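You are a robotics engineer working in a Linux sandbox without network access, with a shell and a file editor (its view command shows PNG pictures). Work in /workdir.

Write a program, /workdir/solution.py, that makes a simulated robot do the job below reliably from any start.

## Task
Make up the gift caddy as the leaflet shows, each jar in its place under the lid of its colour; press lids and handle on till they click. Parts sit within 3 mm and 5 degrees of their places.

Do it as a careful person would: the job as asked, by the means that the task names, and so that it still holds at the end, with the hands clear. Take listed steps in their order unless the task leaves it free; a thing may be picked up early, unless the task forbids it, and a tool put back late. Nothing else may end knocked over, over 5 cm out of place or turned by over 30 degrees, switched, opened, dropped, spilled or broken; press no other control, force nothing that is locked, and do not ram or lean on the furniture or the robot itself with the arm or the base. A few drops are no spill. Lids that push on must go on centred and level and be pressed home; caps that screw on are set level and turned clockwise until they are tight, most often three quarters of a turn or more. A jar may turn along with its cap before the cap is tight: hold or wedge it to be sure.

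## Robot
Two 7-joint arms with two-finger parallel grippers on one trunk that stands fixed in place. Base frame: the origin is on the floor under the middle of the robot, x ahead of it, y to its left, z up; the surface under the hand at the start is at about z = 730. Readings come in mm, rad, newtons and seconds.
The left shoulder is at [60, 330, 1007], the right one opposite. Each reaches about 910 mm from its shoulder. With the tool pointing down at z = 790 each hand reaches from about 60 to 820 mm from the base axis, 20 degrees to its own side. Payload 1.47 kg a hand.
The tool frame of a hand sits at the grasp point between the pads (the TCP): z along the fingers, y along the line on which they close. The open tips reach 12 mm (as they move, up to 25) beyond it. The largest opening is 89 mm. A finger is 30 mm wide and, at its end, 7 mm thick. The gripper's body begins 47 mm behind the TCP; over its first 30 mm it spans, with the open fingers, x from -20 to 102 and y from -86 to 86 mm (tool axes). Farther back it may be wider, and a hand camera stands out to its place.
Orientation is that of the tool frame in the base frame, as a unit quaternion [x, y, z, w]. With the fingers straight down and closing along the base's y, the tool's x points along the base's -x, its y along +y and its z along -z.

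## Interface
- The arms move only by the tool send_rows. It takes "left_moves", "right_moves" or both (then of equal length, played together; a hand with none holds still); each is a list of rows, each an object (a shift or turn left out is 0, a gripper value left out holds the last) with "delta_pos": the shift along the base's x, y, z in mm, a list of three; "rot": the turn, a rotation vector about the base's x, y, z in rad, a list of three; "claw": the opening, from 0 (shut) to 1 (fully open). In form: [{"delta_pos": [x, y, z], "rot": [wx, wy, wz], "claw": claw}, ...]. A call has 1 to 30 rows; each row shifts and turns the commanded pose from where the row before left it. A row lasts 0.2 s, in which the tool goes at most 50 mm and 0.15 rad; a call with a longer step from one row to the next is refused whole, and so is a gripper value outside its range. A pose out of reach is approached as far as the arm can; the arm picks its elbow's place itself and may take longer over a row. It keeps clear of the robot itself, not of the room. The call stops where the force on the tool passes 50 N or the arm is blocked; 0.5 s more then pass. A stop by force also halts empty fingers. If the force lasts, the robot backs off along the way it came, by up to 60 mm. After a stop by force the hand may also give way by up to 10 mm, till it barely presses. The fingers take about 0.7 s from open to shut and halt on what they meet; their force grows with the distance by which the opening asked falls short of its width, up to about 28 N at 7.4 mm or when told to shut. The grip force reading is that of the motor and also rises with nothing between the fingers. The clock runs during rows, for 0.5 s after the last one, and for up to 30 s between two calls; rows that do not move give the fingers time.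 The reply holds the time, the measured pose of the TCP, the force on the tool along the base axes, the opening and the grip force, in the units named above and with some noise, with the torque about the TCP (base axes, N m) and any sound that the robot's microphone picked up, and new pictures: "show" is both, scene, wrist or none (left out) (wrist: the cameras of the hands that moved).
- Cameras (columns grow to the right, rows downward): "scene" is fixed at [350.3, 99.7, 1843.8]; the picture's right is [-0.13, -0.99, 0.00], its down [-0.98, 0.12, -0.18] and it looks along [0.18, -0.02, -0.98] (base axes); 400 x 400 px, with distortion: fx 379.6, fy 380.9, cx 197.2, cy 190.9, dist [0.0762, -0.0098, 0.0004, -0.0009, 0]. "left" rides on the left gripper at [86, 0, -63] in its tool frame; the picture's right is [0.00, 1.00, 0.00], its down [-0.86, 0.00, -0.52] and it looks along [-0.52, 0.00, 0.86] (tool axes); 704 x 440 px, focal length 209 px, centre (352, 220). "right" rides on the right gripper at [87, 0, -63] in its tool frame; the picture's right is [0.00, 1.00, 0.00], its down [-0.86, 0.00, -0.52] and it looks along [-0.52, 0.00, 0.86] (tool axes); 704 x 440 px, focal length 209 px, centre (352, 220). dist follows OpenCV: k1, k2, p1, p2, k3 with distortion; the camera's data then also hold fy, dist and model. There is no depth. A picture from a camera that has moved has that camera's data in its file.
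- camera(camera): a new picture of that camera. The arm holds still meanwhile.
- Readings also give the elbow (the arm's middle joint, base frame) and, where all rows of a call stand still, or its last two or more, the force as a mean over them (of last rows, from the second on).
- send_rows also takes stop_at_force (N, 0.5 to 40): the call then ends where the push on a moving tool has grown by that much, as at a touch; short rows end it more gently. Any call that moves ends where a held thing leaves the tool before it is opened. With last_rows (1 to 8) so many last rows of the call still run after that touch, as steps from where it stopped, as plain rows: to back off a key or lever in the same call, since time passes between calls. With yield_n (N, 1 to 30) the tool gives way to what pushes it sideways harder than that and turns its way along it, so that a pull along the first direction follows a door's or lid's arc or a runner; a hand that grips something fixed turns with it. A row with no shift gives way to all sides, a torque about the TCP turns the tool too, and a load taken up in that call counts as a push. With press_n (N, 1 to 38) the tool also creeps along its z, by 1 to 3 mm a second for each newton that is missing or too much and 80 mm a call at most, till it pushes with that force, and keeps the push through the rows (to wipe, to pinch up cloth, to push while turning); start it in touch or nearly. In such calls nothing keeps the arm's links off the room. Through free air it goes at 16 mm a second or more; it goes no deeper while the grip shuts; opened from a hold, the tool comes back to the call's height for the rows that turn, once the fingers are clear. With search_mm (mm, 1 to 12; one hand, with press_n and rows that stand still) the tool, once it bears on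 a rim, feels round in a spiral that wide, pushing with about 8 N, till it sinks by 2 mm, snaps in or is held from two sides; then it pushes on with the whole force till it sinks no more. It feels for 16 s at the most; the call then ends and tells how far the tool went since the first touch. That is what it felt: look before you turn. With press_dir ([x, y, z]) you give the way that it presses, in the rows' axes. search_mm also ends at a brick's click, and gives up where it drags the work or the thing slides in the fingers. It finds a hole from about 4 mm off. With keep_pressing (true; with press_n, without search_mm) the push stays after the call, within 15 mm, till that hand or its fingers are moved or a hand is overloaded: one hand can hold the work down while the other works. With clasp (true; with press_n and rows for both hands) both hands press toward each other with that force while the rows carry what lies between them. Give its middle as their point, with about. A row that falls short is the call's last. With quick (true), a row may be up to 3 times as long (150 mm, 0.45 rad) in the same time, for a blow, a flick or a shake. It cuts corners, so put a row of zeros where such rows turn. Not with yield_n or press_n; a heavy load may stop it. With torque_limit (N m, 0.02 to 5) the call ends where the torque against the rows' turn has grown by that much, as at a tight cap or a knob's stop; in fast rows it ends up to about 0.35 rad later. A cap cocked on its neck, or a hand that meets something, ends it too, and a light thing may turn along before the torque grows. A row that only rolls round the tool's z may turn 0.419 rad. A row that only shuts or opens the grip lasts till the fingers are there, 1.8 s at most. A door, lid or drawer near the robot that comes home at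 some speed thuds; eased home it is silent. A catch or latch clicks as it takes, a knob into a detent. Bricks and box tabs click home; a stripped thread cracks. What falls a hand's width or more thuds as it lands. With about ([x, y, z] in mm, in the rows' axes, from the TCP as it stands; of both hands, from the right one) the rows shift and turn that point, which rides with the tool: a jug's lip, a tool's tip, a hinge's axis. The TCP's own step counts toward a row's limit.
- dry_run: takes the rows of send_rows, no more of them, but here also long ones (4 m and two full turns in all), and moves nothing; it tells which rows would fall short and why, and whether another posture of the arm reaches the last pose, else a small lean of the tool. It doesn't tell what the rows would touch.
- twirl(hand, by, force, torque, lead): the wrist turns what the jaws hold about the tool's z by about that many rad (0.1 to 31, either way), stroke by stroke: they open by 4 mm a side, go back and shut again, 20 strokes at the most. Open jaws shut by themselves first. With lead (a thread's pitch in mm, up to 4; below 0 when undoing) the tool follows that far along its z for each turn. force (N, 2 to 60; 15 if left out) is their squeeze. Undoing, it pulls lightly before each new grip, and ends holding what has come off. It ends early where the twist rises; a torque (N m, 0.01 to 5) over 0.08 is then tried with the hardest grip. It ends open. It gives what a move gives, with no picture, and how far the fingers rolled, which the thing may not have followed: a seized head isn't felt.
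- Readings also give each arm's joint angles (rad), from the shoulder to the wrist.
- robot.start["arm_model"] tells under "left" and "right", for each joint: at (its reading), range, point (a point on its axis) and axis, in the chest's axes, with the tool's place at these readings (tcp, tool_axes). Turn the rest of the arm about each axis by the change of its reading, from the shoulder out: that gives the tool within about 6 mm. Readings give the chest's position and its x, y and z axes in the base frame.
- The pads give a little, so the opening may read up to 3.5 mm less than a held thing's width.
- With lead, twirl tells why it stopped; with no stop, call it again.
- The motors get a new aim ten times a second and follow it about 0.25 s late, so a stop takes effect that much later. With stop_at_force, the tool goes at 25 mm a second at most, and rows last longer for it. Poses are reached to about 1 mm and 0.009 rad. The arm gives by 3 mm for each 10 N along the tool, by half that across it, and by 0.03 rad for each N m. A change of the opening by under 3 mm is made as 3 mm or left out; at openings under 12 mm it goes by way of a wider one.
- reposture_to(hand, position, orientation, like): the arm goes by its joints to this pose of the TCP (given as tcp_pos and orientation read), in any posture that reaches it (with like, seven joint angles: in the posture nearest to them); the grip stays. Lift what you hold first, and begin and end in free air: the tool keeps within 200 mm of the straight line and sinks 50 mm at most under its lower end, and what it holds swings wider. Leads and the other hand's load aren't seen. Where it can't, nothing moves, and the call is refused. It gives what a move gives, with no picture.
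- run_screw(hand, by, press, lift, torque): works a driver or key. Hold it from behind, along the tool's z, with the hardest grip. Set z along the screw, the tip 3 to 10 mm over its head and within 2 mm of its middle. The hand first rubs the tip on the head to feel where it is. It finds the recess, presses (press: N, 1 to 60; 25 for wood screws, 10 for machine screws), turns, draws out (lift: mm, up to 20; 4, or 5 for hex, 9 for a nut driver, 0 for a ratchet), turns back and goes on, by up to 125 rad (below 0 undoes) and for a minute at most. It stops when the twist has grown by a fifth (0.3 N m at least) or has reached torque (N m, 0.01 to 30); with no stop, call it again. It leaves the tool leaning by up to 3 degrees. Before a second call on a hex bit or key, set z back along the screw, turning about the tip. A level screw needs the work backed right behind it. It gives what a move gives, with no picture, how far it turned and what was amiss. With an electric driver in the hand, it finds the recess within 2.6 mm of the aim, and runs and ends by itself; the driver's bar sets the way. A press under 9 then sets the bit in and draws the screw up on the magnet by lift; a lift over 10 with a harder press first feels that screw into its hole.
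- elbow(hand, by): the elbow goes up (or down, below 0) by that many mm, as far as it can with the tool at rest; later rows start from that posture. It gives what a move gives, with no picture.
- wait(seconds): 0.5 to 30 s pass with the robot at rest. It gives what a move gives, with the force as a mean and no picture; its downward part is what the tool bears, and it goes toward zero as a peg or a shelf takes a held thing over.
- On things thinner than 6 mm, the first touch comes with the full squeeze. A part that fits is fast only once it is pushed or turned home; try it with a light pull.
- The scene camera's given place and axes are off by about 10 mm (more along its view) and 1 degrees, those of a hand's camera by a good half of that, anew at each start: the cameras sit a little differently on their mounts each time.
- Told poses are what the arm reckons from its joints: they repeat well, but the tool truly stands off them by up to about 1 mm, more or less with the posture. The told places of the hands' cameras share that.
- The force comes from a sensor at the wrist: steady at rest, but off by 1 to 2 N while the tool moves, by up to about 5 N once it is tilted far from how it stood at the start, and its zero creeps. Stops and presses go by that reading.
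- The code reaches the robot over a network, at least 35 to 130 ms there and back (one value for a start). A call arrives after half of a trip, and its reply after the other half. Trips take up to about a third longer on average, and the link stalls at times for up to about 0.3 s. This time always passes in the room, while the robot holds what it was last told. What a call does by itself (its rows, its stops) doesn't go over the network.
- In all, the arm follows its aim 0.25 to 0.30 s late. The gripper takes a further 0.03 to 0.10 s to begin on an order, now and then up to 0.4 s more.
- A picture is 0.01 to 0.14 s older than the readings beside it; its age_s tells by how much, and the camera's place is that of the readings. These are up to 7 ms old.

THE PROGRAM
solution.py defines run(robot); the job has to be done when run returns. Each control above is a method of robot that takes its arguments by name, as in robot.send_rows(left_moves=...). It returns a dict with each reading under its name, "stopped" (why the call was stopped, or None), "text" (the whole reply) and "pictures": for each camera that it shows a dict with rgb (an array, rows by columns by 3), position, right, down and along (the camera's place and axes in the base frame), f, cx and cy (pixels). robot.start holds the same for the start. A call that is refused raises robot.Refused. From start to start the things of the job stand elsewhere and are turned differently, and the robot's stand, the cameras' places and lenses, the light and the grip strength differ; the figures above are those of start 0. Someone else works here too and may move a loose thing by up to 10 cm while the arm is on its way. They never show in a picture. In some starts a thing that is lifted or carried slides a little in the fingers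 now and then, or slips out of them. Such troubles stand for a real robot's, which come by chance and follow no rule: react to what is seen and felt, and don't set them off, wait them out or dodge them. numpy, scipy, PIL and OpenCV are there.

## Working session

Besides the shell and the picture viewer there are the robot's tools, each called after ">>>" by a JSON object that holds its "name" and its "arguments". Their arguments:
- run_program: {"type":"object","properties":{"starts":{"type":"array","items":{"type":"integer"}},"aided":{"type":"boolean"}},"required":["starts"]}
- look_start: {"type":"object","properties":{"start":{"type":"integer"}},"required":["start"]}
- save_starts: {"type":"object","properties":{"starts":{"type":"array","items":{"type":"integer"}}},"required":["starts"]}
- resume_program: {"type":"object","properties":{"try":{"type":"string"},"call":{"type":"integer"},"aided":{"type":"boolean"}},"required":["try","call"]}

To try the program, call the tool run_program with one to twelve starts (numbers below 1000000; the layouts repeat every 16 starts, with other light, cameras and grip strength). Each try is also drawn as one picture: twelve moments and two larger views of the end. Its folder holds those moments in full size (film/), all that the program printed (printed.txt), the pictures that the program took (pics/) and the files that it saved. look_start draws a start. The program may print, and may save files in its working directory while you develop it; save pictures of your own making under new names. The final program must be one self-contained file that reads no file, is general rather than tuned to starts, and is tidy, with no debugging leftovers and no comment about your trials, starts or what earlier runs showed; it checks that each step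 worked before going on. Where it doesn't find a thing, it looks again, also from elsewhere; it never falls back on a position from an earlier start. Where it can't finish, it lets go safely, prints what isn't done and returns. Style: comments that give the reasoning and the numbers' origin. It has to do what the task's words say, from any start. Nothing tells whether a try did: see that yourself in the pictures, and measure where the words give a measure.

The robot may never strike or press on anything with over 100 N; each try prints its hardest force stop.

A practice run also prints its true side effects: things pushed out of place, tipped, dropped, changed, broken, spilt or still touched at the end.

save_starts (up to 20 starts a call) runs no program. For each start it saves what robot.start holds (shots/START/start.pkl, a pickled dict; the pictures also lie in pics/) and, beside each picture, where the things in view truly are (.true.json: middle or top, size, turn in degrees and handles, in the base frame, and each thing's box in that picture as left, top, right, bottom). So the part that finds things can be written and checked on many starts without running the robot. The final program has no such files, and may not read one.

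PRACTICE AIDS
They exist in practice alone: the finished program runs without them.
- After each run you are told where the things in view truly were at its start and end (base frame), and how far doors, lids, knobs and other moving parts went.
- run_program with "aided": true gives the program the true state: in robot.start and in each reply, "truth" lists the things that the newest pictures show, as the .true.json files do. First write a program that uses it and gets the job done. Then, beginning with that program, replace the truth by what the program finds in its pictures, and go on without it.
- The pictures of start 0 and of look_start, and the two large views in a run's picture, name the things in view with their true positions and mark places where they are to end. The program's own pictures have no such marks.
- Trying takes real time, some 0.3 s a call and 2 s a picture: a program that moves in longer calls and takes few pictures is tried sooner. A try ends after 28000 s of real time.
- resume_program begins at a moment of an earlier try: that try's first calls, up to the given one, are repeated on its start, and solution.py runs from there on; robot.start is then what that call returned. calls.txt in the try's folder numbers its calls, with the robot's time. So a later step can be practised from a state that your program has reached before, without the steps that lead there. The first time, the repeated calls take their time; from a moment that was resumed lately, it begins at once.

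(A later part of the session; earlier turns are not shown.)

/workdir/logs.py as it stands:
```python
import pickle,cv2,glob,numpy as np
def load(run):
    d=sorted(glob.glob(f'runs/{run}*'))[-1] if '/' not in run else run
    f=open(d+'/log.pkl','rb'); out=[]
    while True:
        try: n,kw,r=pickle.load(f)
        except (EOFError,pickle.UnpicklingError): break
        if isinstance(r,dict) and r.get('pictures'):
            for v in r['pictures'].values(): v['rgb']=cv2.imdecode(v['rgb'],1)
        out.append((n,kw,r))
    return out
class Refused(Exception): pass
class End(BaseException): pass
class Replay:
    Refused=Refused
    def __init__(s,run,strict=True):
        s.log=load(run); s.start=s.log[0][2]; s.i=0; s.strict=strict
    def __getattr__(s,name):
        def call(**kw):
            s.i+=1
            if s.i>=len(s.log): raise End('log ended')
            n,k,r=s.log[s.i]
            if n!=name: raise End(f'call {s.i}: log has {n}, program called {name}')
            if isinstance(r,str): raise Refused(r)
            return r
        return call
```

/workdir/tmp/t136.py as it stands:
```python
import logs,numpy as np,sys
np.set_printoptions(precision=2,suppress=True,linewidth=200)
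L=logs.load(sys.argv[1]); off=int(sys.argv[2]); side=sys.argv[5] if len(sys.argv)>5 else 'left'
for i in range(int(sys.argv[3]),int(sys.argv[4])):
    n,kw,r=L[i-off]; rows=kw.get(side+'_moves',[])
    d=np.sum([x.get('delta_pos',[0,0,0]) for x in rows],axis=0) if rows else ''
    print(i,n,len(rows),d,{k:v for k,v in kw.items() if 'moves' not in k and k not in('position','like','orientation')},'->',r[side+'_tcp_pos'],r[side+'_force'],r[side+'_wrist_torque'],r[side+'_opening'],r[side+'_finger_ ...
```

>>> {"name": "run_program", "arguments": {"starts": [143,136,151,152,153,154,155,156,157,158,159,160]}}

```text
start 143: the program ran to its end; ended at 826 s after 433 calls; force stops 0; side effects: none; picture: runs/061_start143/film.png
truly, at the start (base frame, mm): gift caddy middle [697.0, 50.0, 753.0], turned -90.0 degrees; long divider middle [590.0, 30.0, 754.0], turned -90.0 degrees; short divider middle [510.0, 30.0, 754.0], turned -90.0 degrees; short divider middle [550.0, 30.0, 754.0], turned -90.0 degrees; red cracker jar middle [725.0, 355.0, 765.0], turned -52.0 degrees; yellow cracker jar middle [590.0, 410.0, 765.0], turned -143.0 degrees; green cracker jar middle [333.0, 291.0, 765.0], turned 134.0 degrees; pink cracker jar middle [397.0, 136.0, 765.0], turned -106.0 degrees; blue cracker jar middle [645.0, 248.0, 765.0], turned 46.0 degrees; orange cracker jar middle [491.0, 214.0, 765.0], turned 22.0 degrees; gift card middle [810.0, 275.0, 768.0], turned -90.0 degrees; red jar lid middle [639.0, -143.0, 737.0], turned 11.0 degrees; yellow jar lid middle [532.0, -262.0, 737.0], turned 164.0 degrees; green jar lid middle [397.0, 38.0, 737.0], turned -62.0 degrees; pink jar lid middle [631.0, -269.0, 737.0], turned 82.0 degrees; blue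 jar lid middle [775.0, -161.0, 737.0], turned 121.0 degrees
truly, at the end (base frame, mm): gift caddy middle [694.0, 52.0, 753.0], turned -90.0 degrees; long divider middle [698.0, 52.0, 756.0], turned -90.0 degrees; short divider middle [698.0, 16.0, 756.0], turned 0.0 degrees; short divider middle [699.0, 88.0, 756.0], turned 0.0 degrees; red cracker jar middle [734.0, 124.0, 771.0], turned 52.0 degrees; yellow cracker jar middle [733.0, 53.0, 771.0], turned 148.0 degrees; green cracker jar middle [735.0, -20.0, 771.0], turned -3.0 degrees; pink cracker jar middle [662.0, 123.0, 771.0], turned -92.0 degrees; blue cracker jar middle [661.0, 52.0, 771.0], turned 15.0 degrees; orange cracker jar middle [663.0, -19.0, 771.0], turned -8.0 degrees; gift card middle [620.0, 53.0, 768.0], turned -89.0 degrees; red jar lid middle [734.0, 125.0, 803.0], turned 11.0 degrees; yellow jar lid middle [733.0, 53.0, 803.0], turned -167.0 degrees; green jar lid middle [735.0, -20.0, 803.0], turned -63.0 degrees; pink jar lid middle [662.0, 123.0, 803.0], turned 96.0 degrees; blue jar lid middle [661.0, 52.0, 803.0], turned 150.0 degrees
Trying again: the red jar slipped out of the fingers.
433 t826 cpu 95

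start 136: the program ran to its end; ended at 847 s after 439 calls; force stops 0; side effects: none; picture: runs/061_start136/film.png
truly, at the start (base frame, mm): gift caddy middle [734.0, 100.0, 753.0], turned -92.0 degrees; long divider middle [590.0, 80.0, 754.0], turned -90.0 degrees; short divider middle [510.0, 80.0, 754.0], turned -90.0 degrees; short divider middle [550.0, 80.0, 754.0], turned -90.0 degrees; red cracker jar middle [889.0, 402.0, 765.0], turned -137.0 degrees; yellow cracker jar middle [399.0, 158.0, 765.0], turned 164.0 degrees; green cracker jar middle [631.0, 436.0, 765.0], turned -26.0 degrees; pink cracker jar middle [572.0, 254.0, 765.0], turned 169.0 degrees; blue cracker jar middle [461.0, 344.0, 765.0], turned 160.0 degrees; orange cracker jar middle [680.0, 310.0, 765.0], turned -126.0 degrees; gift card middle [810.0, 325.0, 768.0], turned -90.0 degrees; red jar lid middle [517.0, -90.0, 737.0], turned 31.0 degrees; yellow jar lid middle [636.0, -184.0, 737.0], turned -102.0 degrees; green jar lid middle [721.0, -169.0, 737.0], turned 91.0 degrees; pink jar lid middle [395.0, 27.0, 737.0], turned -55.0 degrees; blue jar lid middle [817.0, -145.0, 737.0], turned 59.0 degrees
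truly, at the end (base frame, mm): gift caddy middle [731.0, 102.0, 753.0], turned -92.0 degrees; long divider middle [735.0, 101.0, 756.0], turned -92.0 degrees; short divider middle [735.0, 65.0, 756.0], turned -2.0 degrees; short divider middle [737.0, 138.0, 756.0], turned -2.0 degrees; red cracker jar middle [774.0, 172.0, 771.0], turned -152.0 degrees; yellow cracker jar middle [771.0, 100.0, 771.0], turned 169.0 degrees; green cracker jar middle [770.0, 29.0, 771.0], turned -87.0 degrees; pink cracker jar middle [703.0, 176.0, 771.0], turned 170.0 degrees; blue cracker jar middle [700.0, 104.0, 771.0], turned 115.0 degrees; orange cracker jar middle [698.0, 32.0, 771.0], turned -171.0 degrees; gift card middle [657.0, 104.0, 768.0], turned -92.0 degrees; red jar lid middle [774.0, 172.0, 803.0], turned 32.0 degrees; yellow jar lid middle [771.0, 100.0, 803.0], turned -101.0 degrees; green jar lid middle [770.0, 29.0, 803.0], turned 75.0 degrees; pink jar lid middle [703.0, 176.0, 803.0], turned -55.0 degrees; blue jar lid middle [700.0, 104.0, 803.0], turned 90.0 degrees
Trying again: the green lid has been moved.
Trying again: the orange lid slipped out of the fingers.
439 t847 cpu 70

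start 151: the program ran to its end; ended at 701 s after 363 calls; force stops 0; side effects: none; picture: runs/061_start151/film.png
truly, at the start (base frame, mm): gift caddy middle [700.0, 83.0, 753.0], turned -96.0 degrees; long divider middle [590.0, 80.0, 754.0], turned -90.0 degrees; short divider middle [510.0, 80.0, 754.0], turned -90.0 degrees; short divider middle [550.0, 80.0, 754.0], turned -90.0 degrees; red cracker jar middle [864.0, 458.0, 765.0], turned 160.0 degrees; yellow cracker jar middle [541.0, 260.0, 765.0], turned -174.0 degrees; green cracker jar middle [680.0, 339.0, 765.0], turned -125.0 degrees; pink cracker jar middle [400.0, 126.0, 765.0], turned 169.0 degrees; blue cracker jar middle [571.0, 351.0, 765.0], turned -151.0 degrees; orange cracker jar middle [454.0, 290.0, 765.0], turned 171.0 degrees; gift card middle [810.0, 325.0, 768.0], turned -90.0 degrees; red jar lid middle [399.0, -79.0, 737.0], turned -95.0 degrees; yellow jar lid middle [457.0, -198.0, 737.0], turned 22.0 degrees; green jar lid middle [505.0, -98.0, 737.0], turned 51.0 degrees; pink jar lid middle [806.0, -129.0, 737.0], turned 115.0 degrees; blue jar lid middle [716.0, -106.0, 737.0], turned -94.0 degrees
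truly, at the end (base frame, mm): gift caddy middle [697.0, 88.0, 753.0], turned -96.0 degrees; long divider middle [701.0, 87.0, 756.0], turned -96.0 degrees; short divider middle [698.0, 52.0, 756.0], turned -5.0 degrees; short divider middle [705.0, 123.0, 756.0], turned -6.0 degrees; red cracker jar middle [744.0, 156.0, 771.0], turned 130.0 degrees; yellow cracker jar middle [738.0, 84.0, 771.0], turned 155.0 degrees; green cracker jar middle [731.0, 13.0, 771.0], turned -169.0 degrees; pink cracker jar middle [672.0, 161.0, 771.0], turned -176.0 degrees; blue cracker jar middle [666.0, 91.0, 771.0], turned 164.0 degrees; orange cracker jar middle [658.0, 18.0, 771.0], turned 140.0 degrees; gift card middle [622.0, 95.0, 768.0], turned -96.0 degrees; red jar lid middle [744.0, 156.0, 803.0], turned -65.0 degrees; yellow jar lid middle [738.0, 84.0, 803.0], turned 22.0 degrees; green jar lid middle [731.0, 13.0, 803.0], turned 66.0 degrees; pink jar lid middle [672.0, 161.0, 803.0], turned 146.0 degrees; blue jar lid middle [666.0, 91.0, 803.0], turned -94.0 degrees
363 t701 cpu 64

start 152: the program ran to its end; ended at 790 s after 399 calls; force stops 0; side effects: none; picture: runs/061_start152/film.png
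truly, at the start (base frame, mm): gift caddy middle [734.0, 100.0, 753.0], turned -92.0 degrees; long divider middle [590.0, 80.0, 754.0], turned -90.0 degrees; short divider middle [510.0, 80.0, 754.0], turned -90.0 degrees; short divider middle [550.0, 80.0, 754.0], turned -90.0 degrees; red cracker jar middle [889.0, 403.0, 765.0], turned -137.0 degrees; yellow cracker jar middle [399.0, 158.0, 765.0], turned 164.0 degrees; green cracker jar middle [631.0, 436.0, 765.0], turned -26.0 degrees; pink cracker jar middle [572.0, 254.0, 765.0], turned 169.0 degrees; blue cracker jar middle [461.0, 344.0, 765.0], turned 160.0 degrees; orange cracker jar middle [680.0, 310.0, 765.0], turned -126.0 degrees; gift card middle [810.0, 325.0, 768.0], turned -90.0 degrees; red jar lid middle [517.0, -90.0, 737.0], turned 31.0 degrees; yellow jar lid middle [636.0, -183.0, 737.0], turned -102.0 degrees; green jar lid middle [721.0, -169.0, 737.0], turned 91.0 degrees; pink jar lid middle [395.0, 27.0, 737.0], turned -55.0 degrees; blue jar lid middle [817.0, -145.0, 737.0], turned 59.0 degrees
truly, at the end (base frame, mm): gift caddy middle [731.0, 102.0, 753.0], turned -93.0 degrees; long divider middle [735.0, 102.0, 756.0], turned -92.0 degrees; short divider middle [734.0, 66.0, 756.0], turned -2.0 degrees; short divider middle [737.0, 138.0, 756.0], turned -3.0 degrees; red cracker jar middle [775.0, 171.0, 771.0], turned -156.0 degrees; yellow cracker jar middle [771.0, 101.0, 771.0], turned 150.0 degrees; green cracker jar middle [770.0, 29.0, 771.0], turned -81.0 degrees; pink cracker jar middle [703.0, 175.0, 771.0], turned 174.0 degrees; blue cracker jar middle [700.0, 103.0, 771.0], turned 115.0 degrees; orange cracker jar middle [696.0, 32.0, 771.0], turned -171.0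 degrees; gift card middle [657.0, 105.0, 768.0], turned -92.0 degrees; red jar lid middle [775.0, 171.0, 803.0], turned 30.0 degrees; yellow jar lid middle [771.0, 101.0, 803.0], turned -101.0 degrees; green jar lid middle [770.0, 29.0, 803.0], turned 107.0 degrees; pink jar lid middle [703.0, 175.0, 803.0], turned -105.0 degrees; blue jar lid middle [700.0, 103.0, 803.0], turned 89.0 degrees
Trying again: the yellow jar slipped out of the fingers.
Trying again: the pink lid slipped out of the fingers.
Trying again: the pink lid slipped out of the fingers.
399 t790 cpu 82

start 153: the program ran to its end; ended at 724 s after 368 calls; force stops 0; side effects: none; picture: runs/061_start153/film.png
truly, at the start (base frame, mm): gift caddy middle [737.0, 179.0, 753.0], turned -97.0 degrees; long divider middle [590.0, 180.0, 754.0], turned -90.0 degrees; short divider middle [510.0, 180.0, 754.0], turned -90.0 degrees; short divider middle [550.0, 180.0, 754.0], turned -90.0 degrees; red cracker jar middle [397.0, 261.0, 765.0], turned 0.0 degrees; yellow cracker jar middle [710.0, 534.0, 765.0], turned 124.0 degrees; green cracker jar middle [859.0, 511.0, 765.0], turned 79.0 degrees; pink cracker jar middle [577.0, 481.0, 765.0], turned 89.0 degrees; blue cracker jar middle [520.0, 363.0, 765.0], turned -21.0 degrees; orange cracker jar middle [689.0, 382.0, 765.0], turned -6.0 degrees; gift card middle [810.0, 425.0, 768.0], turned -90.0 degrees; red jar lid middle [563.0, -35.0, 737.0], turned 126.0 degrees; yellow jar lid middle [827.0, -58.0, 737.0], turned 18.0 degrees; green jar lid middle [537.0, 58.0, 737.0], turned -107.0 degrees; pink jar lid middle [370.0, 106.0, 737.0], turned 13.0 degrees; blue jar lid middle [695.0, -25.0, 737.0], turned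 -94.0 degrees
truly, at the end (base frame, mm): gift caddy middle [735.0, 182.0, 753.0], turned -97.0 degrees; long divider middle [739.0, 181.0, 756.0], turned -97.0 degrees; short divider middle [735.0, 146.0, 756.0], turned -7.0 degrees; short divider middle [743.0, 217.0, 756.0], turned -7.0 degrees; red cracker jar middle [782.0, 247.0, 771.0], turned 29.0 degrees; yellow cracker jar middle [775.0, 177.0, 771.0], turned 64.0 degrees; green cracker jar middle [766.0, 104.0, 771.0], turned 79.0 degrees; pink cracker jar middle [713.0, 258.0, 771.0], turned 74.0 degrees; blue cracker jar middle [705.0, 185.0, 771.0], turned -66.0 degrees; orange cracker jar middle [694.0, 114.0, 771.0], turned -52.0 degrees; gift card middle [661.0, 191.0, 768.0], turned -97.0 degrees; red jar lid middle [782.0, 247.0, 803.0], turned 141.0 degrees; yellow jar lid middle [775.0, 177.0, 803.0], turned 78.0 degrees; green jar lid middle [766.0, 104.0, 803.0], turned -107.0 degrees; pink jar lid middle [713.0, 258.0, 803.0], turned 28.0 degrees; blue jar lid middle [705.0, 185.0, 803.0], turned -124.0 degrees
368 t724 cpu 68

start 154: the program ran to its end; ended at 703 s after 355 calls; force stops 0; side effects: none; picture: runs/061_start154/film.png
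truly, at the start (base frame, mm): gift caddy middle [716.0, 80.0, 753.0], turned -90.0 degrees; long divider middle [590.0, 80.0, 754.0], turned -90.0 degrees; short divider middle [510.0, 80.0, 754.0], turned -90.0 degrees; short divider middle [550.0, 80.0, 754.0], turned -90.0 degrees; red cracker jar middle [738.0, 269.0, 765.0], turned -142.0 degrees; yellow cracker jar middle [705.0, 433.0, 765.0], turned -54.0 degrees; green cracker jar middle [882.0, 439.0, 765.0], turned 31.0 degrees; pink cracker jar middle [548.0, 372.0, 765.0], turned 120.0 degrees; blue cracker jar middle [451.0, 433.0, 765.0], turned 26.0 degrees; orange cracker jar middle [382.0, 155.0, 765.0], turned 13.0 degrees; gift card middle [810.0, 325.0, 768.0], turned -90.0 degrees; red jar lid middle [407.0, -86.0, 737.0], turned -165.0 degrees; yellow jar lid middle [753.0, -155.0, 737.0], turned 104.0 degrees; green jar lid middle [434.0, 6.0, 737.0], turned -84.0 degrees; pink jar lid middle [655.0, -119.0, 737.0], turned -88.0 degrees; blue jar lid middle [555.0, -162.0, 737.0], turned -159.0 degrees
truly, at the end (base frame, mm): gift caddy middle [712.0, 81.0, 753.0], turned -89.0 degrees; long divider middle [717.0, 81.0, 756.0], turned -89.0 degrees; short divider middle [718.0, 45.0, 756.0], turned 1.0 degrees; short divider middle [717.0, 117.0, 756.0], turned 0.0 degrees; red cracker jar middle [752.0, 154.0, 771.0], turned -142.0 degrees; yellow cracker jar middle [752.0, 83.0, 771.0], turned -100.0 degrees; green cracker jar middle [754.0, 10.0, 771.0], turned 32.0 degrees; pink cracker jar middle [680.0, 152.0, 771.0], turned 106.0 degrees; blue cracker jar middle [681.0, 81.0, 771.0], turned -34.0 degrees; orange cracker jar middle [681.0, 8.0, 771.0], turned -3.0 degrees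; gift card middle [638.0, 79.0, 768.0], turned -89.0 degrees; red jar lid middle [752.0, 154.0, 803.0], turned -166.0 degrees; yellow jar lid middle [752.0, 83.0, 803.0], turned 134.0 degrees; green jar lid middle [754.0, 10.0, 803.0], turned -83.0 degrees; pink jar lid middle [680.0, 152.0, 803.0], turned -87.0 degrees; blue jar lid middle [681.0, 81.0, 803.0], turned -158.0 degrees
355 t703 cpu 66

start 155: the program ran to its end; ended at 812 s after 433 calls; force stops 0; side effects: none; picture: runs/061_start155/film.png
truly, at the start (base frame, mm): gift caddy middle [725.0, 120.0, 753.0], turned -80.0 degrees; long divider middle [590.0, 130.0, 754.0], turned -90.0 degrees; short divider middle [510.0, 130.0, 754.0], turned -90.0 degrees; short divider middle [550.0, 130.0, 754.0], turned -90.0 degrees; red cracker jar middle [553.0, 287.0, 765.0], turned 68.0 degrees; yellow cracker jar middle [423.0, 244.0, 765.0], turned 3.0 degrees; green cracker jar middle [787.0, 517.0, 765.0], turned 150.0 degrees; pink cracker jar middle [604.0, 466.0, 765.0], turned 106.0 degrees; blue cracker jar middle [563.0, 382.0, 765.0], turned -111.0 degrees; orange cracker jar middle [382.0, 350.0, 765.0], turned -29.0 degrees; gift card middle [810.0, 375.0, 768.0], turned -90.0 degrees; red jar lid middle [561.0, -161.0, 737.0], turned -93.0 degrees; yellow jar lid middle [564.0, -70.0, 737.0], turned 153.0 degrees; green jar lid middle [378.0, -108.0, 737.0], turned -171.0 degrees; pink jar lid middle [419.0, 106.0, 737.0], turned 166.0 degrees; blue jar lid middle [843.0, -92.0, 737.0], turned 175.0 degrees
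truly, at the end (base frame, mm): gift caddy middle [708.0, 125.0, 753.0], turned -98.0 degrees; long divider middle [712.0, 124.0, 756.0], turned -97.0 degrees; short divider middle [708.0, 88.0, 756.0], turned -7.0 degrees; short divider middle [717.0, 159.0, 756.0], turned -8.0 degrees; red cracker jar middle [757.0, 191.0, 771.0], turned 68.0 degrees; yellow cracker jar middle [748.0, 119.0, 771.0], turned -28.0 degrees; green cracker jar middle [738.0, 49.0, 771.0], turned 135.0 degrees; pink cracker jar middle [685.0, 201.0, 771.0], turned 76.0 degrees; blue cracker jar middle [677.0, 129.0, 771.0], turned -156.0 degrees; orange cracker jar middle [666.0, 57.0, 771.0], turned -74.0 degrees; gift card middle [808.0, 375.0, 768.0], turned -90.0 degrees; red jar lid middle [757.0, 191.0, 803.0], turned -79.0 degrees; yellow jar lid middle [748.0, 119.0, 803.0], turned 138.0 degrees; green jar lid middle [738.0, 49.0, 803.0], turned -153.0 degrees; pink jar lid middle [685.0, 201.0, 803.0], turned 151.0 degrees; blue jar lid middle [677.0, 129.0, 803.0], turned -155.0 degrees
Trying again: the green lid slipped out of the fingers.
Trying again: the fingers missed the card.
Trying again: the card sticks in its stand.
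Trying again: the card has been moved.
Trying again: the card sticks in its stand.
Trying again: the card sticks in its stand.
Trying again: the fingers missed the card.
Trying again: the fingers missed the card.
Trying again: the card sticks in its stand.
Trying again: the fingers missed the card.
Stopped: the fingers missed the card. Not in place: card, handle.
433 t812 cpu 84

start 156: the program ran to its end; ended at 694 s after 356 calls; force stops 0; side effects: none; picture: runs/061_start156/film.png
truly, at the start (base frame, mm): gift caddy middle [733.0, 85.0, 753.0], turned -96.0 degrees; long divider middle [590.0, 80.0, 754.0], turned -90.0 degrees; short divider middle [510.0, 80.0, 754.0], turned -90.0 degrees; short divider middle [550.0, 80.0, 754.0], turned -90.0 degrees; red cracker jar middle [712.0, 303.0, 765.0], turned -167.0 degrees; yellow cracker jar middle [450.0, 312.0, 765.0], turned -145.0 degrees; green cracker jar middle [784.0, 411.0, 765.0], turned 126.0 degrees; pink cracker jar middle [530.0, 210.0, 765.0], turned 67.0 degrees; blue cracker jar middle [574.0, 298.0, 765.0], turned -85.0 degrees; orange cracker jar middle [621.0, 405.0, 765.0], turned -119.0 degrees; gift card middle [810.0, 325.0, 768.0], turned -90.0 degrees; red jar lid middle [372.0, 31.0, 737.0], turned 52.0 degrees; yellow jar lid middle [737.0, -133.0, 737.0], turned 112.0 degrees; green jar lid middle [563.0, -89.0, 737.0], turned -108.0 degrees; pink jar lid middle [433.0, -116.0, 737.0], turned -53.0 degrees; blue jar lid middle [645.0, -146.0, 737.0], turned -91.0 degrees
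truly, at the end (base frame, mm): gift caddy middle [730.0, 88.0, 753.0], turned -96.0 degrees; long divider middle [734.0, 87.0, 756.0], turned -96.0 degrees; short divider middle [731.0, 52.0, 756.0], turned -5.0 degrees; short divider middle [739.0, 123.0, 756.0], turned -6.0 degrees; red cracker jar middle [777.0, 155.0, 771.0], turned 179.0 degrees; yellow cracker jar middle [771.0, 84.0, 771.0], turned -175.0 degrees; green cracker jar middle [766.0, 13.0, 771.0], turned 97.0 degrees; pink cracker jar middle [706.0, 163.0, 771.0], turned 67.0 degrees; blue cracker jar middle [701.0, 90.0, 771.0], turned -129.0 degrees; orange cracker jar middle [691.0, 20.0, 771.0], turned -134.0 degrees; gift card middle [657.0, 95.0, 768.0], turned -95.0 degrees; red jar lid middle [777.0, 155.0, 803.0], turned 53.0 degrees; yellow jar lid middle [771.0, 84.0, 803.0], turned 127.0 degrees; green jar lid middle [766.0, 13.0, 803.0], turned -108.0 degrees; pink jar lid middle [706.0, 163.0, 803.0], turned -53.0 degrees; blue jar lid middle [701.0, 90.0, 803.0], turned -92.0 degrees
356 t694 cpu 60

start 157: the program ran to its end; ended at 809 s after 428 calls; force stops 0; side effects: none; picture: runs/061_start157/film.png
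truly, at the start (base frame, mm): gift caddy middle [738.0, 155.0, 753.0], turned -97.0 degrees; long divider middle [590.0, 130.0, 754.0], turned -90.0 degrees; short divider middle [510.0, 130.0, 754.0], turned -90.0 degrees; short divider middle [550.0, 130.0, 754.0], turned -90.0 degrees; red cracker jar middle [746.0, 390.0, 765.0], turned -150.0 degrees; yellow cracker jar middle [653.0, 508.0, 765.0], turned -56.0 degrees; green cracker jar middle [893.0, 452.0, 765.0], turned 14.0 degrees; pink cracker jar middle [495.0, 448.0, 765.0], turned 44.0 degrees; blue cracker jar middle [658.0, 350.0, 765.0], turned 74.0 degrees; orange cracker jar middle [452.0, 248.0, 765.0], turned -175.0 degrees; gift card middle [810.0, 375.0, 768.0], turned -90.0 degrees; red jar lid middle [717.0, -40.0, 737.0], turned 14.0 degrees; yellow jar lid middle [783.0, -158.0, 737.0], turned 165.0 degrees; green jar lid middle [612.0, -153.0, 737.0], turned -109.0 degrees; pink jar lid middle [386.0, -52.0, 737.0], turned 114.0 degrees; blue jar lid middle [600.0, -311.0, 737.0], turned -88.0 degrees
truly, at the end (base frame, mm): gift caddy middle [735.0, 156.0, 753.0], turned -97.0 degrees; long divider middle [739.0, 155.0, 756.0], turned -97.0 degrees; short divider middle [735.0, 120.0, 756.0], turned -7.0 degrees; short divider middle [743.0, 191.0, 756.0], turned -7.0 degrees; red cracker jar middle [786.0, 222.0, 771.0], turned -150.0 degrees; yellow cracker jar middle [775.0, 151.0, 771.0], turned -146.0 degrees; green cracker jar middle [767.0, 80.0, 771.0], turned 28.0 degrees; pink cracker jar middle [714.0, 231.0, 771.0], turned 28.0 degrees; blue cracker jar middle [704.0, 158.0, 771.0], turned 32.0 degrees; orange cracker jar middle [695.0, 89.0, 771.0], turned 154.0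 degrees; gift card middle [661.0, 166.0, 768.0], turned -97.0 degrees; red jar lid middle [786.0, 222.0, 803.0], turned 43.0 degrees; yellow jar lid middle [775.0, 151.0, 803.0], turned -180.0 degrees; green jar lid middle [767.0, 80.0, 803.0], turned -80.0 degrees; pink jar lid middle [714.0, 231.0, 803.0], turned 114.0 degrees; blue jar lid middle [704.0, 158.0, 803.0], turned 6.0 degrees
Trying again: the yellow lid caught on the jar's rim.
428 t808 cpu 71

start 158: the program ran to its end; ended at 748 s after 411 calls; force stops 0; side effects: none; picture: runs/061_start158/film.png
truly, at the start (base frame, mm): gift caddy middle [733.0, 122.0, 753.0], turned -105.0 degrees; long divider middle [590.0, 80.0, 754.0], turned -90.0 degrees; short divider middle [510.0, 80.0, 754.0], turned -90.0 degrees; short divider middle [550.0, 80.0, 754.0], turned -90.0 degrees; red cracker jar middle [573.0, 292.0, 765.0], turned 87.0 degrees; yellow cracker jar middle [536.0, 431.0, 765.0], turned -161.0 degrees; green cracker jar middle [754.0, 421.0, 765.0], turned 136.0 degrees; pink cracker jar middle [411.0, 224.0, 765.0], turned 113.0 degrees; blue cracker jar middle [656.0, 367.0, 765.0], turned 68.0 degrees; orange cracker jar middle [445.0, 325.0, 765.0], turned 159.0 degrees; gift card middle [810.0, 325.0, 768.0], turned -90.0 degrees; red jar lid middle [396.0, -126.0, 737.0], turned -172.0 degrees; yellow jar lid middle [721.0, -210.0, 737.0], turned -84.0 degrees; green jar lid middle [426.0, 43.0, 737.0], turned 0.0 degrees; pink jar lid middle [781.0, -112.0, 737.0], turned -133.0 degrees; blue jar lid middle [885.0, -198.0, 737.0], turned -55.0 degrees
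truly, at the end (base frame, mm): gift caddy middle [727.0, 121.0, 753.0], turned -105.0 degrees; long divider middle [731.0, 120.0, 756.0], turned -105.0 degrees; short divider middle [722.0, 85.0, 756.0], turned -15.0 degrees; short divider middle [741.0, 154.0, 756.0], turned -15.0 degrees; red cracker jar middle [785.0, 180.0, 771.0], turned 72.0 degrees; yellow cracker jar middle [766.0, 111.0, 771.0], turned -146.0 degrees; green cracker jar middle [748.0, 42.0, 771.0], turned 76.0 degrees; pink cracker jar middle [715.0, 198.0, 771.0], turned 112.0 degrees; blue cracker jar middle [697.0, 130.0, 771.0], turned 99.0 degrees; orange cracker jar middle [677.0, 60.0, 771.0], turned 128.0 degrees; gift card middle [654.0, 139.0, 768.0], turned -105.0 degrees; red jar lid middle [785.0, 180.0, 803.0], turned -142.0 degrees; yellow jar lid middle [766.0, 111.0, 803.0], turned -24.0 degrees; green jar lid middle [748.0, 42.0, 803.0], turned -15.0 degrees; pink jar lid middle [715.0, 198.0, 803.0], turned -103.0 degrees; blue jar lid middle [697.0, 130.0, 803.0], turned -25.0 degrees
Trying again: the first short divider doesn't go into its slot.
411 t748 cpu 61

start 159: the program ran to its end; ended at 714 s after 363 calls; force stops 0; side effects: none; picture: runs/061_start159/film.png
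truly, at the start (base frame, mm): gift caddy middle [697.0, 50.0, 753.0], turned -90.0 degrees; long divider middle [590.0, 30.0, 754.0], turned -90.0 degrees; short divider middle [510.0, 30.0, 754.0], turned -90.0 degrees; short divider middle [550.0, 30.0, 754.0], turned -90.0 degrees; red cracker jar middle [725.0, 355.0, 765.0], turned -52.0 degrees; yellow cracker jar middle [590.0, 410.0, 765.0], turned -143.0 degrees; green cracker jar middle [333.0, 291.0, 765.0], turned 134.0 degrees; pink cracker jar middle [397.0, 136.0, 765.0], turned -106.0 degrees; blue cracker jar middle [645.0, 248.0, 765.0], turned 46.0 degrees; orange cracker jar middle [491.0, 214.0, 765.0], turned 22.0 degrees; gift card middle [810.0, 275.0, 768.0], turned -90.0 degrees; red jar lid middle [639.0, -143.0, 737.0], turned 11.0 degrees; yellow jar lid middle [532.0, -262.0, 737.0], turned 164.0 degrees; green jar lid middle [397.0, 38.0, 737.0], turned -62.0 degrees; pink jar lid middle [631.0, -269.0, 737.0], turned 82.0 degrees; blue jar lid middle [775.0, -161.0, 737.0], turned 121.0 degrees
truly, at the end (base frame, mm): gift caddy middle [695.0, 54.0, 753.0], turned -90.0 degrees; long divider middle [699.0, 55.0, 756.0], turned -90.0 degrees; short divider middle [699.0, 19.0, 756.0], turned 1.0 degrees; short divider middle [699.0, 90.0, 756.0], turned 0.0 degrees; red cracker jar middle [734.0, 127.0, 771.0], turned -22.0 degrees; yellow cracker jar middle [735.0, 54.0, 771.0], turned 157.0 degrees; green cracker jar middle [735.0, -19.0, 771.0], turned -1.0 degrees; pink cracker jar middle [662.0, 126.0, 771.0], turned -93.0 degrees; blue cracker jar middle [662.0, 54.0, 771.0], turned -1.0 degrees; orange cracker jar middle [663.0, -19.0, 771.0], turned 23.0 degrees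; gift card middle [620.0, 55.0, 768.0], turned -89.0 degrees; red jar lid middle [734.0, 127.0, 803.0], turned 11.0 degrees; yellow jar lid middle [735.0, 54.0, 803.0], turned -167.0 degrees; green jar lid middle [735.0, -19.0, 803.0], turned -63.0 degrees; pink jar lid middle [662.0, 126.0, 803.0], turned 111.0 degrees; blue jar lid middle [662.0, 54.0, 803.0], turned 147.0 degrees
Trying again: the blue jar has been moved.
363 t714 cpu 77

start 160: the program ran to its end; ended at 929 s after 452 calls; force stops 0; side effects: none; picture: runs/061_start160/film.png
truly, at the start (base frame, mm): gift caddy middle [716.0, 80.0, 753.0], turned -90.0 degrees; long divider middle [590.0, 80.0, 754.0], turned -90.0 degrees; short divider middle [510.0, 80.0, 754.0], turned -90.0 degrees; short divider middle [550.0, 80.0, 754.0], turned -90.0 degrees; red cracker jar middle [742.0, 268.0, 765.0], turned 173.0 degrees; yellow cracker jar middle [538.0, 293.0, 765.0], turned -156.0 degrees; green cracker jar middle [659.0, 391.0, 765.0], turned 43.0 degrees; pink cracker jar middle [633.0, 262.0, 765.0], turned 178.0 degrees; blue cracker jar middle [431.0, 234.0, 765.0], turned -166.0 degrees; orange cracker jar middle [491.0, 425.0, 765.0], turned -156.0 degrees; gift card middle [810.0, 325.0, 768.0], turned -90.0 degrees; red jar lid middle [449.0, -240.0, 737.0], turned -152.0 degrees; yellow jar lid middle [844.0, -209.0, 737.0], turned 31.0 degrees; green jar lid middle [594.0, -104.0, 737.0], turned -96.0 degrees; pink jar lid middle [408.0, -28.0, 737.0], turned 45.0 degrees; blue jar lid middle [723.0, -121.0, 737.0], turned -73.0 degrees
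truly, at the end (base frame, mm): gift caddy middle [708.0, 82.0, 753.0], turned -91.0 degrees; long divider middle [712.0, 82.0, 756.0], turned -91.0 degrees; short divider middle [712.0, 46.0, 756.0], turned -1.0 degrees; short divider middle [713.0, 117.0, 756.0], turned -1.0 degrees; red cracker jar middle [749.0, 153.0, 771.0], turned 153.0 degrees; yellow cracker jar middle [747.0, 81.0, 771.0], turned 158.0 degrees; green cracker jar middle [747.0, 9.0, 771.0], turned -3.0 degrees; pink cracker jar middle [677.0, 154.0, 771.0], turned 178.0 degrees; blue cracker jar middle [677.0, 85.0, 771.0], turned 164.0 degrees; orange cracker jar middle [675.0, 11.0, 771.0], turned 145.0 degrees; gift card middle [633.0, 84.0, 768.0], turned -91.0 degrees; red jar lid middle [749.0, 153.0, 803.0], turned -122.0 degrees; yellow jar lid middle [747.0, 81.0, 803.0], turned 104.0 degrees; green jar lid middle [747.0, 9.0, 803.0], turned -111.0 degrees; pink jar lid middle [677.0, 154.0, 803.0], turned 45.0 degrees; blue jar lid middle [677.0, 85.0, 803.0], turned -43.0 degrees
Trying again: the second short divider doesn't go into its slot.
Trying again: the second short divider doesn't go into its slot.
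Trying again: the red jar has been moved.
Trying again: the handle slipped out of the fingers.
452 t929 cpu 115
```

```bash
cd /workdir && export PYTHONPATH=.:$PYTHONPATH; grep -v -e candidate -e scores runs/061_start155/dbg.txt | cut -c1-170 | awk '/card/ && !s {if ($1>100) s=1} s' | head -48; grep " card \[" runs/061_start155/dbg.txt | head -2; echo; grep -v -e press runs/061_start156/dbg.txt | cut -c1-170 | grep -A12 "blue lid: "  | head -24
```

```text
349   673 card: left cost 25.6 tilt 13 x 28 yaw -91 -> -98 [-0.   0.9  0.   1.1  0.   0.9 -1.6]
353   681   fit card: 0.65 [ 0.7 -1.9  0. ] [ 0.   0.   0.1]
355   685   no grip 4.6 None [ 0.7 -0.3  0.5]
357   687 TROUBLE the fingers missed the card
357   687 card: left cost 25.6 tilt 13 x 28 yaw -90 -> -98 [-0.   0.9  0.   1.1  0.   0.9 -1.6]
359   689   fit card: 0.44 [-5.3 -2.8  0. ] [ 0.   0.   0.5]
361   693   gripped 3.0 [ 0.3 -0.   0.9] [-2.4  0.8  2.5]
362   695   stuck [ 4.4  1.3 -0.8]
364   698 TROUBLE the card sticks in its stand
364   698 card: left cost 23.0 tilt 19 x 28 yaw -90 -> -98 [-0.   0.8  0.   1.4  0.   0.7 -1.6]
367   702   fit card: 0.40 [ 2.7 -2.8  0. ] [-0.  -0.   0.6]
367   702 TROUBLE the card has been moved
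367   702 find again card
374   716   low, high 0.22 0.43
374   716   merits card [0.43, 0.65]
374   716 found card 0 [ 805.  376.  734.]
374   716 card: left cost 25.1 tilt 13 x 28 yaw -90 -> -98 [-0.   0.9  0.   1.1  0.   0.9 -1.6]
377   724   fit card: 0.47 [-0.  -3.8  0. ] [ 0.   0.   0.4]
379   728   gripped 3.4 [-0.2  0.  -0.3] [ 3.2 -0.1  0.3]
380   730   stuck [ 3.3  0.3  0. ]
382   732 TROUBLE the card sticks in its stand
382   732 card: left cost 23.3 tilt 18 x 28 yaw -90 -> -98 [-0.   0.8  0.   1.3  0.   0.7 -1.6]
385   736   fit card: 0.52 [-0.   6.3  0. ] [ 0.  -0.   0.2]
387   740   gripped 4.2 [ 0.4 -0.   0.3] [-2.2  0.5  0.9]
388   741   stuck [ 1.9 -0.2  0.4]
390   743 TROUBLE the card sticks in its stand
390   743 card: left cost 23.4 tilt 18 x 28 yaw -90 -> -98 [-0.   0.8  0.   1.3  0.   0.7 -1.6]
393   746   fit card: 0.45 [ 0.8 -3.2  0. ] [ 0.   0.   0.2]
395   750   no grip 4.6 None [ 0.7  0.4  0.4]
397   752 TROUBLE the fingers missed the card
397   752 card: left cost 23.5 tilt 18 x 28 yaw -90 -> -98 [-0.   0.8  0.   1.3  0.   0.7 -1.6]
400   756   fit card: 0.46 [ 0.1 -0.9  0. ] [-0.  -0.   0.6]
402   759   no grip 4.6 None [ 1.  -0.1  0.6]
404   761 TROUBLE the fingers missed the card
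404   761 find again card
411   776   low, high 0.37 0.39
411   776   merits card [0.65]
411   776 found card 0 [ 805.  376.  734.]
411   776 card: left cost 25.1 tilt 13 x 28 yaw -90 -> -98 [-0.   0.9  0.   1.1  0.   0.9 -1.6]
414   784   fit card: 0.47 [-0.1 -3.9  0. ] [ 0.   0.   0.3]
416   788   gripped 3.4 [ 0.6  0.  -0. ] [ 1.4  0.3  0.1]
417   789   stuck [ 3.3  0.2 -0.1]
419   792 TROUBLE the card sticks in its stand
419   792 card: left cost 23.1 tilt 19 x 28 yaw -90 -> -98 [-0.   0.8  0.   1.4  0.   0.7 -1.6]
422   795   fit card: 0.43 [ 0.3  7.   0. ] [ 0.   0.  -0.2]
424   799   no grip 4.6 None [-0.  -0.6 -0.6]
426   801 TROUBLE the fingers missed the card
426   801 card: left cost 23.1 tilt 19 x 28 yaw -90 -> -98 [-0.   0.8  0.   1.4  0.   0.7 -1.6]
 33    67 card [ 809.6  377.4  734. ] 89.5 0.7
374   716   candidate card [ 804.7  375.8  734. ] [ 0.  0.  1.] 0.65

258   515 blue lid: left cost 11.9 tilt 22 x -2 yaw -45 -> -45 [ 0.7  0.9  0.   1.3  0.1  0.6 -0.2]
262   522   fit blue lid: 0.76 [ 0.   0.7  0. ] [ 0.  0.  0.]
264   527   gripped 58.1 [ 0.2 -0.  -0.2] [-0.1  0.1  0.3]
266   532   in hand 1 0.78 0.8  [-0.2  0.2  0.7]
266   532   fit caddy: 0.69 [-0.7 -0.2  0. ] [ 0.   0.  -0.2]
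266   532   fit blue jar: 0.66 [ 0.  -0.6  0. ] [ 0.  0. -0.]
269   539   lowered [ 0.8 -0.1  1.3] [ 0.  -0.2  1.3] True
277   546    [heard] snap
281   551   fit caddy: 0.70 [ 0.2 -0.   0. ] [ 0.   0.   0.1]
281   551   fit blue lid: 0.59 [ 0.  -0.1  0. ] [ 0.  0. -0.]
281   551   miss [-0.1  0.8 -0. ] True
281   551 orange lid: right cost 23.5 tilt 53 x -13 yaw -15 -> 30 [ 0.3  1.3 -0.3  0.9 -0.7  0.3  1.3]
286   560   fit orange lid: 0.85 [-0.6 -1.7  0. ] [ 0.  0.  0.]
288   564   gripped 57.1 [-0.8  0.   0.1] [ 0.   0.2  0.4]
290   569   in hand 1 0.83 0.83  [-0.2 -0.1 -3.4]
290   569   fit caddy: 0.91 [-1.1 -0.5  0. ] [ 0.   0.   0.1]
290   569   fit orange jar: 0.71 [-0.1  0.   0. ] [ 0.  0.  0.]
293   576   lowered [ 0.8  0.4  1.3] [-0.3  0.   3.1] False
298   580    [heard] snap
302   585   fit caddy: 0.91 [-0.3 -0.2  0. ] [ 0.   0.  -0.1]
302   585   fit orange lid: 0.85 [-0.1 -1.   0. ] [ 0.  0. -0.]
302   585   miss [ 0.2  1.4  0. ] True
```

```bash
cd /workdir && ls && wc -l src/* && export PYTHONPATH=.:$PYTHONPATH && python tmp/t136.py 061_start155 0 345 372
```

```text
ba.py
build.py
cal.pkl
cal0.pkl
cases.py
common.py
dbg.txt
dev_log.py
dv.py
ed.py
ev.py
exp.py
finds.py
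fits.pkl
kin.py
lib.py
logs.py
mc.py
mcd.py
mkcases.py
mkworlds.py
mkworlds2.py
old
ortho.py
pics
rp.py
runs
shots
show.py
solution.py
src
start0
survey_tmp.py
sv.py
t_bias.py
t_cal.py
t_col.py
t_find.py
t_fing.py
t_foot.py
t_id.py
t_inhand.py
t_loc.py
t_lying.py
t_map.py
t_plan.py
t_search.py
t_shape.py
t_shape2.py
t_show.py
t_slide.py
t_slips.py
t_tmp.py
t_tmp2.py
t_track.py
t_up.py
tl.py
tmp
tr.py
v
x_cfg.py
x_drop.py
x_high.py
x_lost.py
x_rack.py
x_rack2.py
x_start.py
   104 src/10_geometry.py
    76 src/20_kinematics.py
   157 src/30_solids.py
    90 src/35_kit.py
    67 src/40_hand.py
   157 src/50_vision.py
    71 src/55_calibration.py
    64 src/60_search.py
   184 src/62_reading.py
   165 src/65_things.py
   166 src/70_arm.py
   292 src/75_table.py
   140 src/80_planning.py
   757 src/90_job.py
  2490 total
345 send_rows 0  {} -> [349.7, 320.1, 980.1] [-0.2, -0.3, 0.2] [0.05, -0.03, 0.01] 68.0 0.0  snap
346 send_rows 0  {} -> [350.0, 320.1, 979.9] [-0.5, -0.4, 0.5] [0.05, -0.05, 0.0] 68.0 0.0  None
347 send_rows 0  {} -> [350.1, 320.1, 979.9] [-0.1, -0.4, 0.2] [0.06, -0.01, 0.01] 68.0 0.0  None
348 send_rows 0  {} -> [350.1, 320.1, 979.9] [-0.3, -0.2, 0.0] [0.02, -0.05, 0.0] 68.0 0.1  None
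349 send_rows 0  {'show': 'wrist'} -> [350.1, 320.1, 979.9] [-0.2, -0.4, 0.0] [0.06, -0.03, 0.01] 68.0 0.0  None
350 reposture_to 0  {'hand': 'right'} -> [350.0, 320.1, 979.8] [-0.1, 0.0, 0.1] [-0.01, -0.01, 0.0] 68.0 0.2  None
351 send_rows 1 [0 0 0] {} -> [350.0, 320.1, 979.9] [-0.4, -0.1, 0.0] [0.01, -0.05, 0.0] 23.6 0.1  None
352 reposture_to 0  {'hand': 'left'} -> [795.0, 349.0, 860.2] [-0.5, -0.2, -0.3] [0.02, -0.08, 0.0] 23.6 0.0  None
353 send_rows 2 [0 0 0] {'show': 'wrist'} -> [794.7, 349.2, 860.6] [-0.5, -0.5, -0.1] [0.06, -0.08, 0.02] 23.6 0.1  None
354 send_rows 10 [ 10.93  -1.7  -44.4 ] {'stop_at_force': 4} -> [806.1, 348.0, 815.7] [-0.8, -0.6, -0.2] [0.08, -0.12, 0.02] 23.6 0.1  None
355 send_rows 1 [0 0 0] {} -> [804.9, 347.8, 815.7] [-3.3, -0.5, 0.9] [0.03, 0.15, 0.14] 4.6 25.6  None
356 send_rows 1 [0 0 0] {} -> [805.6, 347.3, 815.5] [-0.4, -0.4, 0.1] [0.05, -0.05, 0.01] 23.9 0.1  None
357 send_rows 2 [-10.9   1.9  45.1] {} -> [794.7, 349.7, 861.1] [-0.4, -0.3, -0.4] [0.04, -0.08, 0.02] 23.9 0.1  None
358 reposture_to 0  {'hand': 'left'} -> [795.6, 348.1, 859.5] [-0.2, -0.1, -0.2] [0.01, -0.04, 0.0] 23.9 0.1  None
359 send_rows 2 [0 0 0] {'show': 'wrist'} -> [795.5, 348.0, 859.5] [-0.3, -0.4, -0.2] [0.06, -0.04, 0.01] 23.9 0.1  None
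360 send_rows 10 [  5.07  -3.37 -43.3 ] {'stop_at_force': 4} -> [800.5, 343.5, 816.1] [-0.3, -0.5, 0.0] [0.06, -0.05, 0.02] 23.9 0.1  None
361 send_rows 1 [0 0 0] {} -> [800.3, 344.9, 817.1] [-2.7, 0.4, 2.3] [0.08, 0.12, 0.06] 3.0 24.6  None
362 send_rows 3 [-3.33  0.   14.63] {'stop_at_force': 20} -> [798.0, 344.9, 817.8] [4.1, 0.9, -1.0] [0.03, -0.03, 0.01] 3.0 25.0 stopped in row 3 (left hand): the force on the tool changed by as much as was asked; the commanded pose now li None
363 send_rows 1 [0 0 0] {} -> [798.6, 344.8, 818.0] [-0.1, -0.2, -0.3] [0.02, -0.02, 0.0] 12.9 0.0  None
364 send_rows 3 [-9.75  0.01 43.93] {} -> [787.5, 345.2, 862.0] [0.0, -0.5, -0.3] [0.07, 0.0, 0.0] 12.9 0.0  None
365 send_rows 1 [0 0 0] {} -> [787.4, 345.1, 861.7] [-0.4, -0.6, -0.3] [0.08, -0.06, 0.01] 23.9 0.1  None
366 reposture_to 0  {'hand': 'left'} -> [781.4, 344.9, 859.3] [-0.7, -0.2, -0.3] [0.03, -0.11, 0.01] 23.9 0.1  None
367 send_rows 2 [0 0 0] {'show': 'wrist'} -> [781.6, 344.4, 858.7] [-0.9, -0.4, -0.2] [0.06, -0.14, 0.01] 23.9 0.1  None
368 reposture_to 0  {'hand': 'left'} -> [679.8, 364.9, 957.2] [-0.9, -1.1, -0.3] [0.15, -0.14, 0.05] 23.9 0.0  None
369 send_rows 1 [0 0 0] {} -> [679.9, 364.9, 956.8] [-1.1, -0.8, -0.3] [0.11, -0.15, 0.04] 88.9 0.0  None
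370 send_rows 2 [0 0 0] {'show': 'wrist'} -> [679.9, 364.9, 956.8] [-0.7, -0.9, -0.5] [0.12, -0.12, 0.04] 88.9 0.1  None
371 reposture_to 0  {'hand': 'left'} -> [636.9, 441.5, 900.9] [-1.9, -1.0, -0.8] [0.06, -0.27, 0.15] 88.9 0.0  None
```

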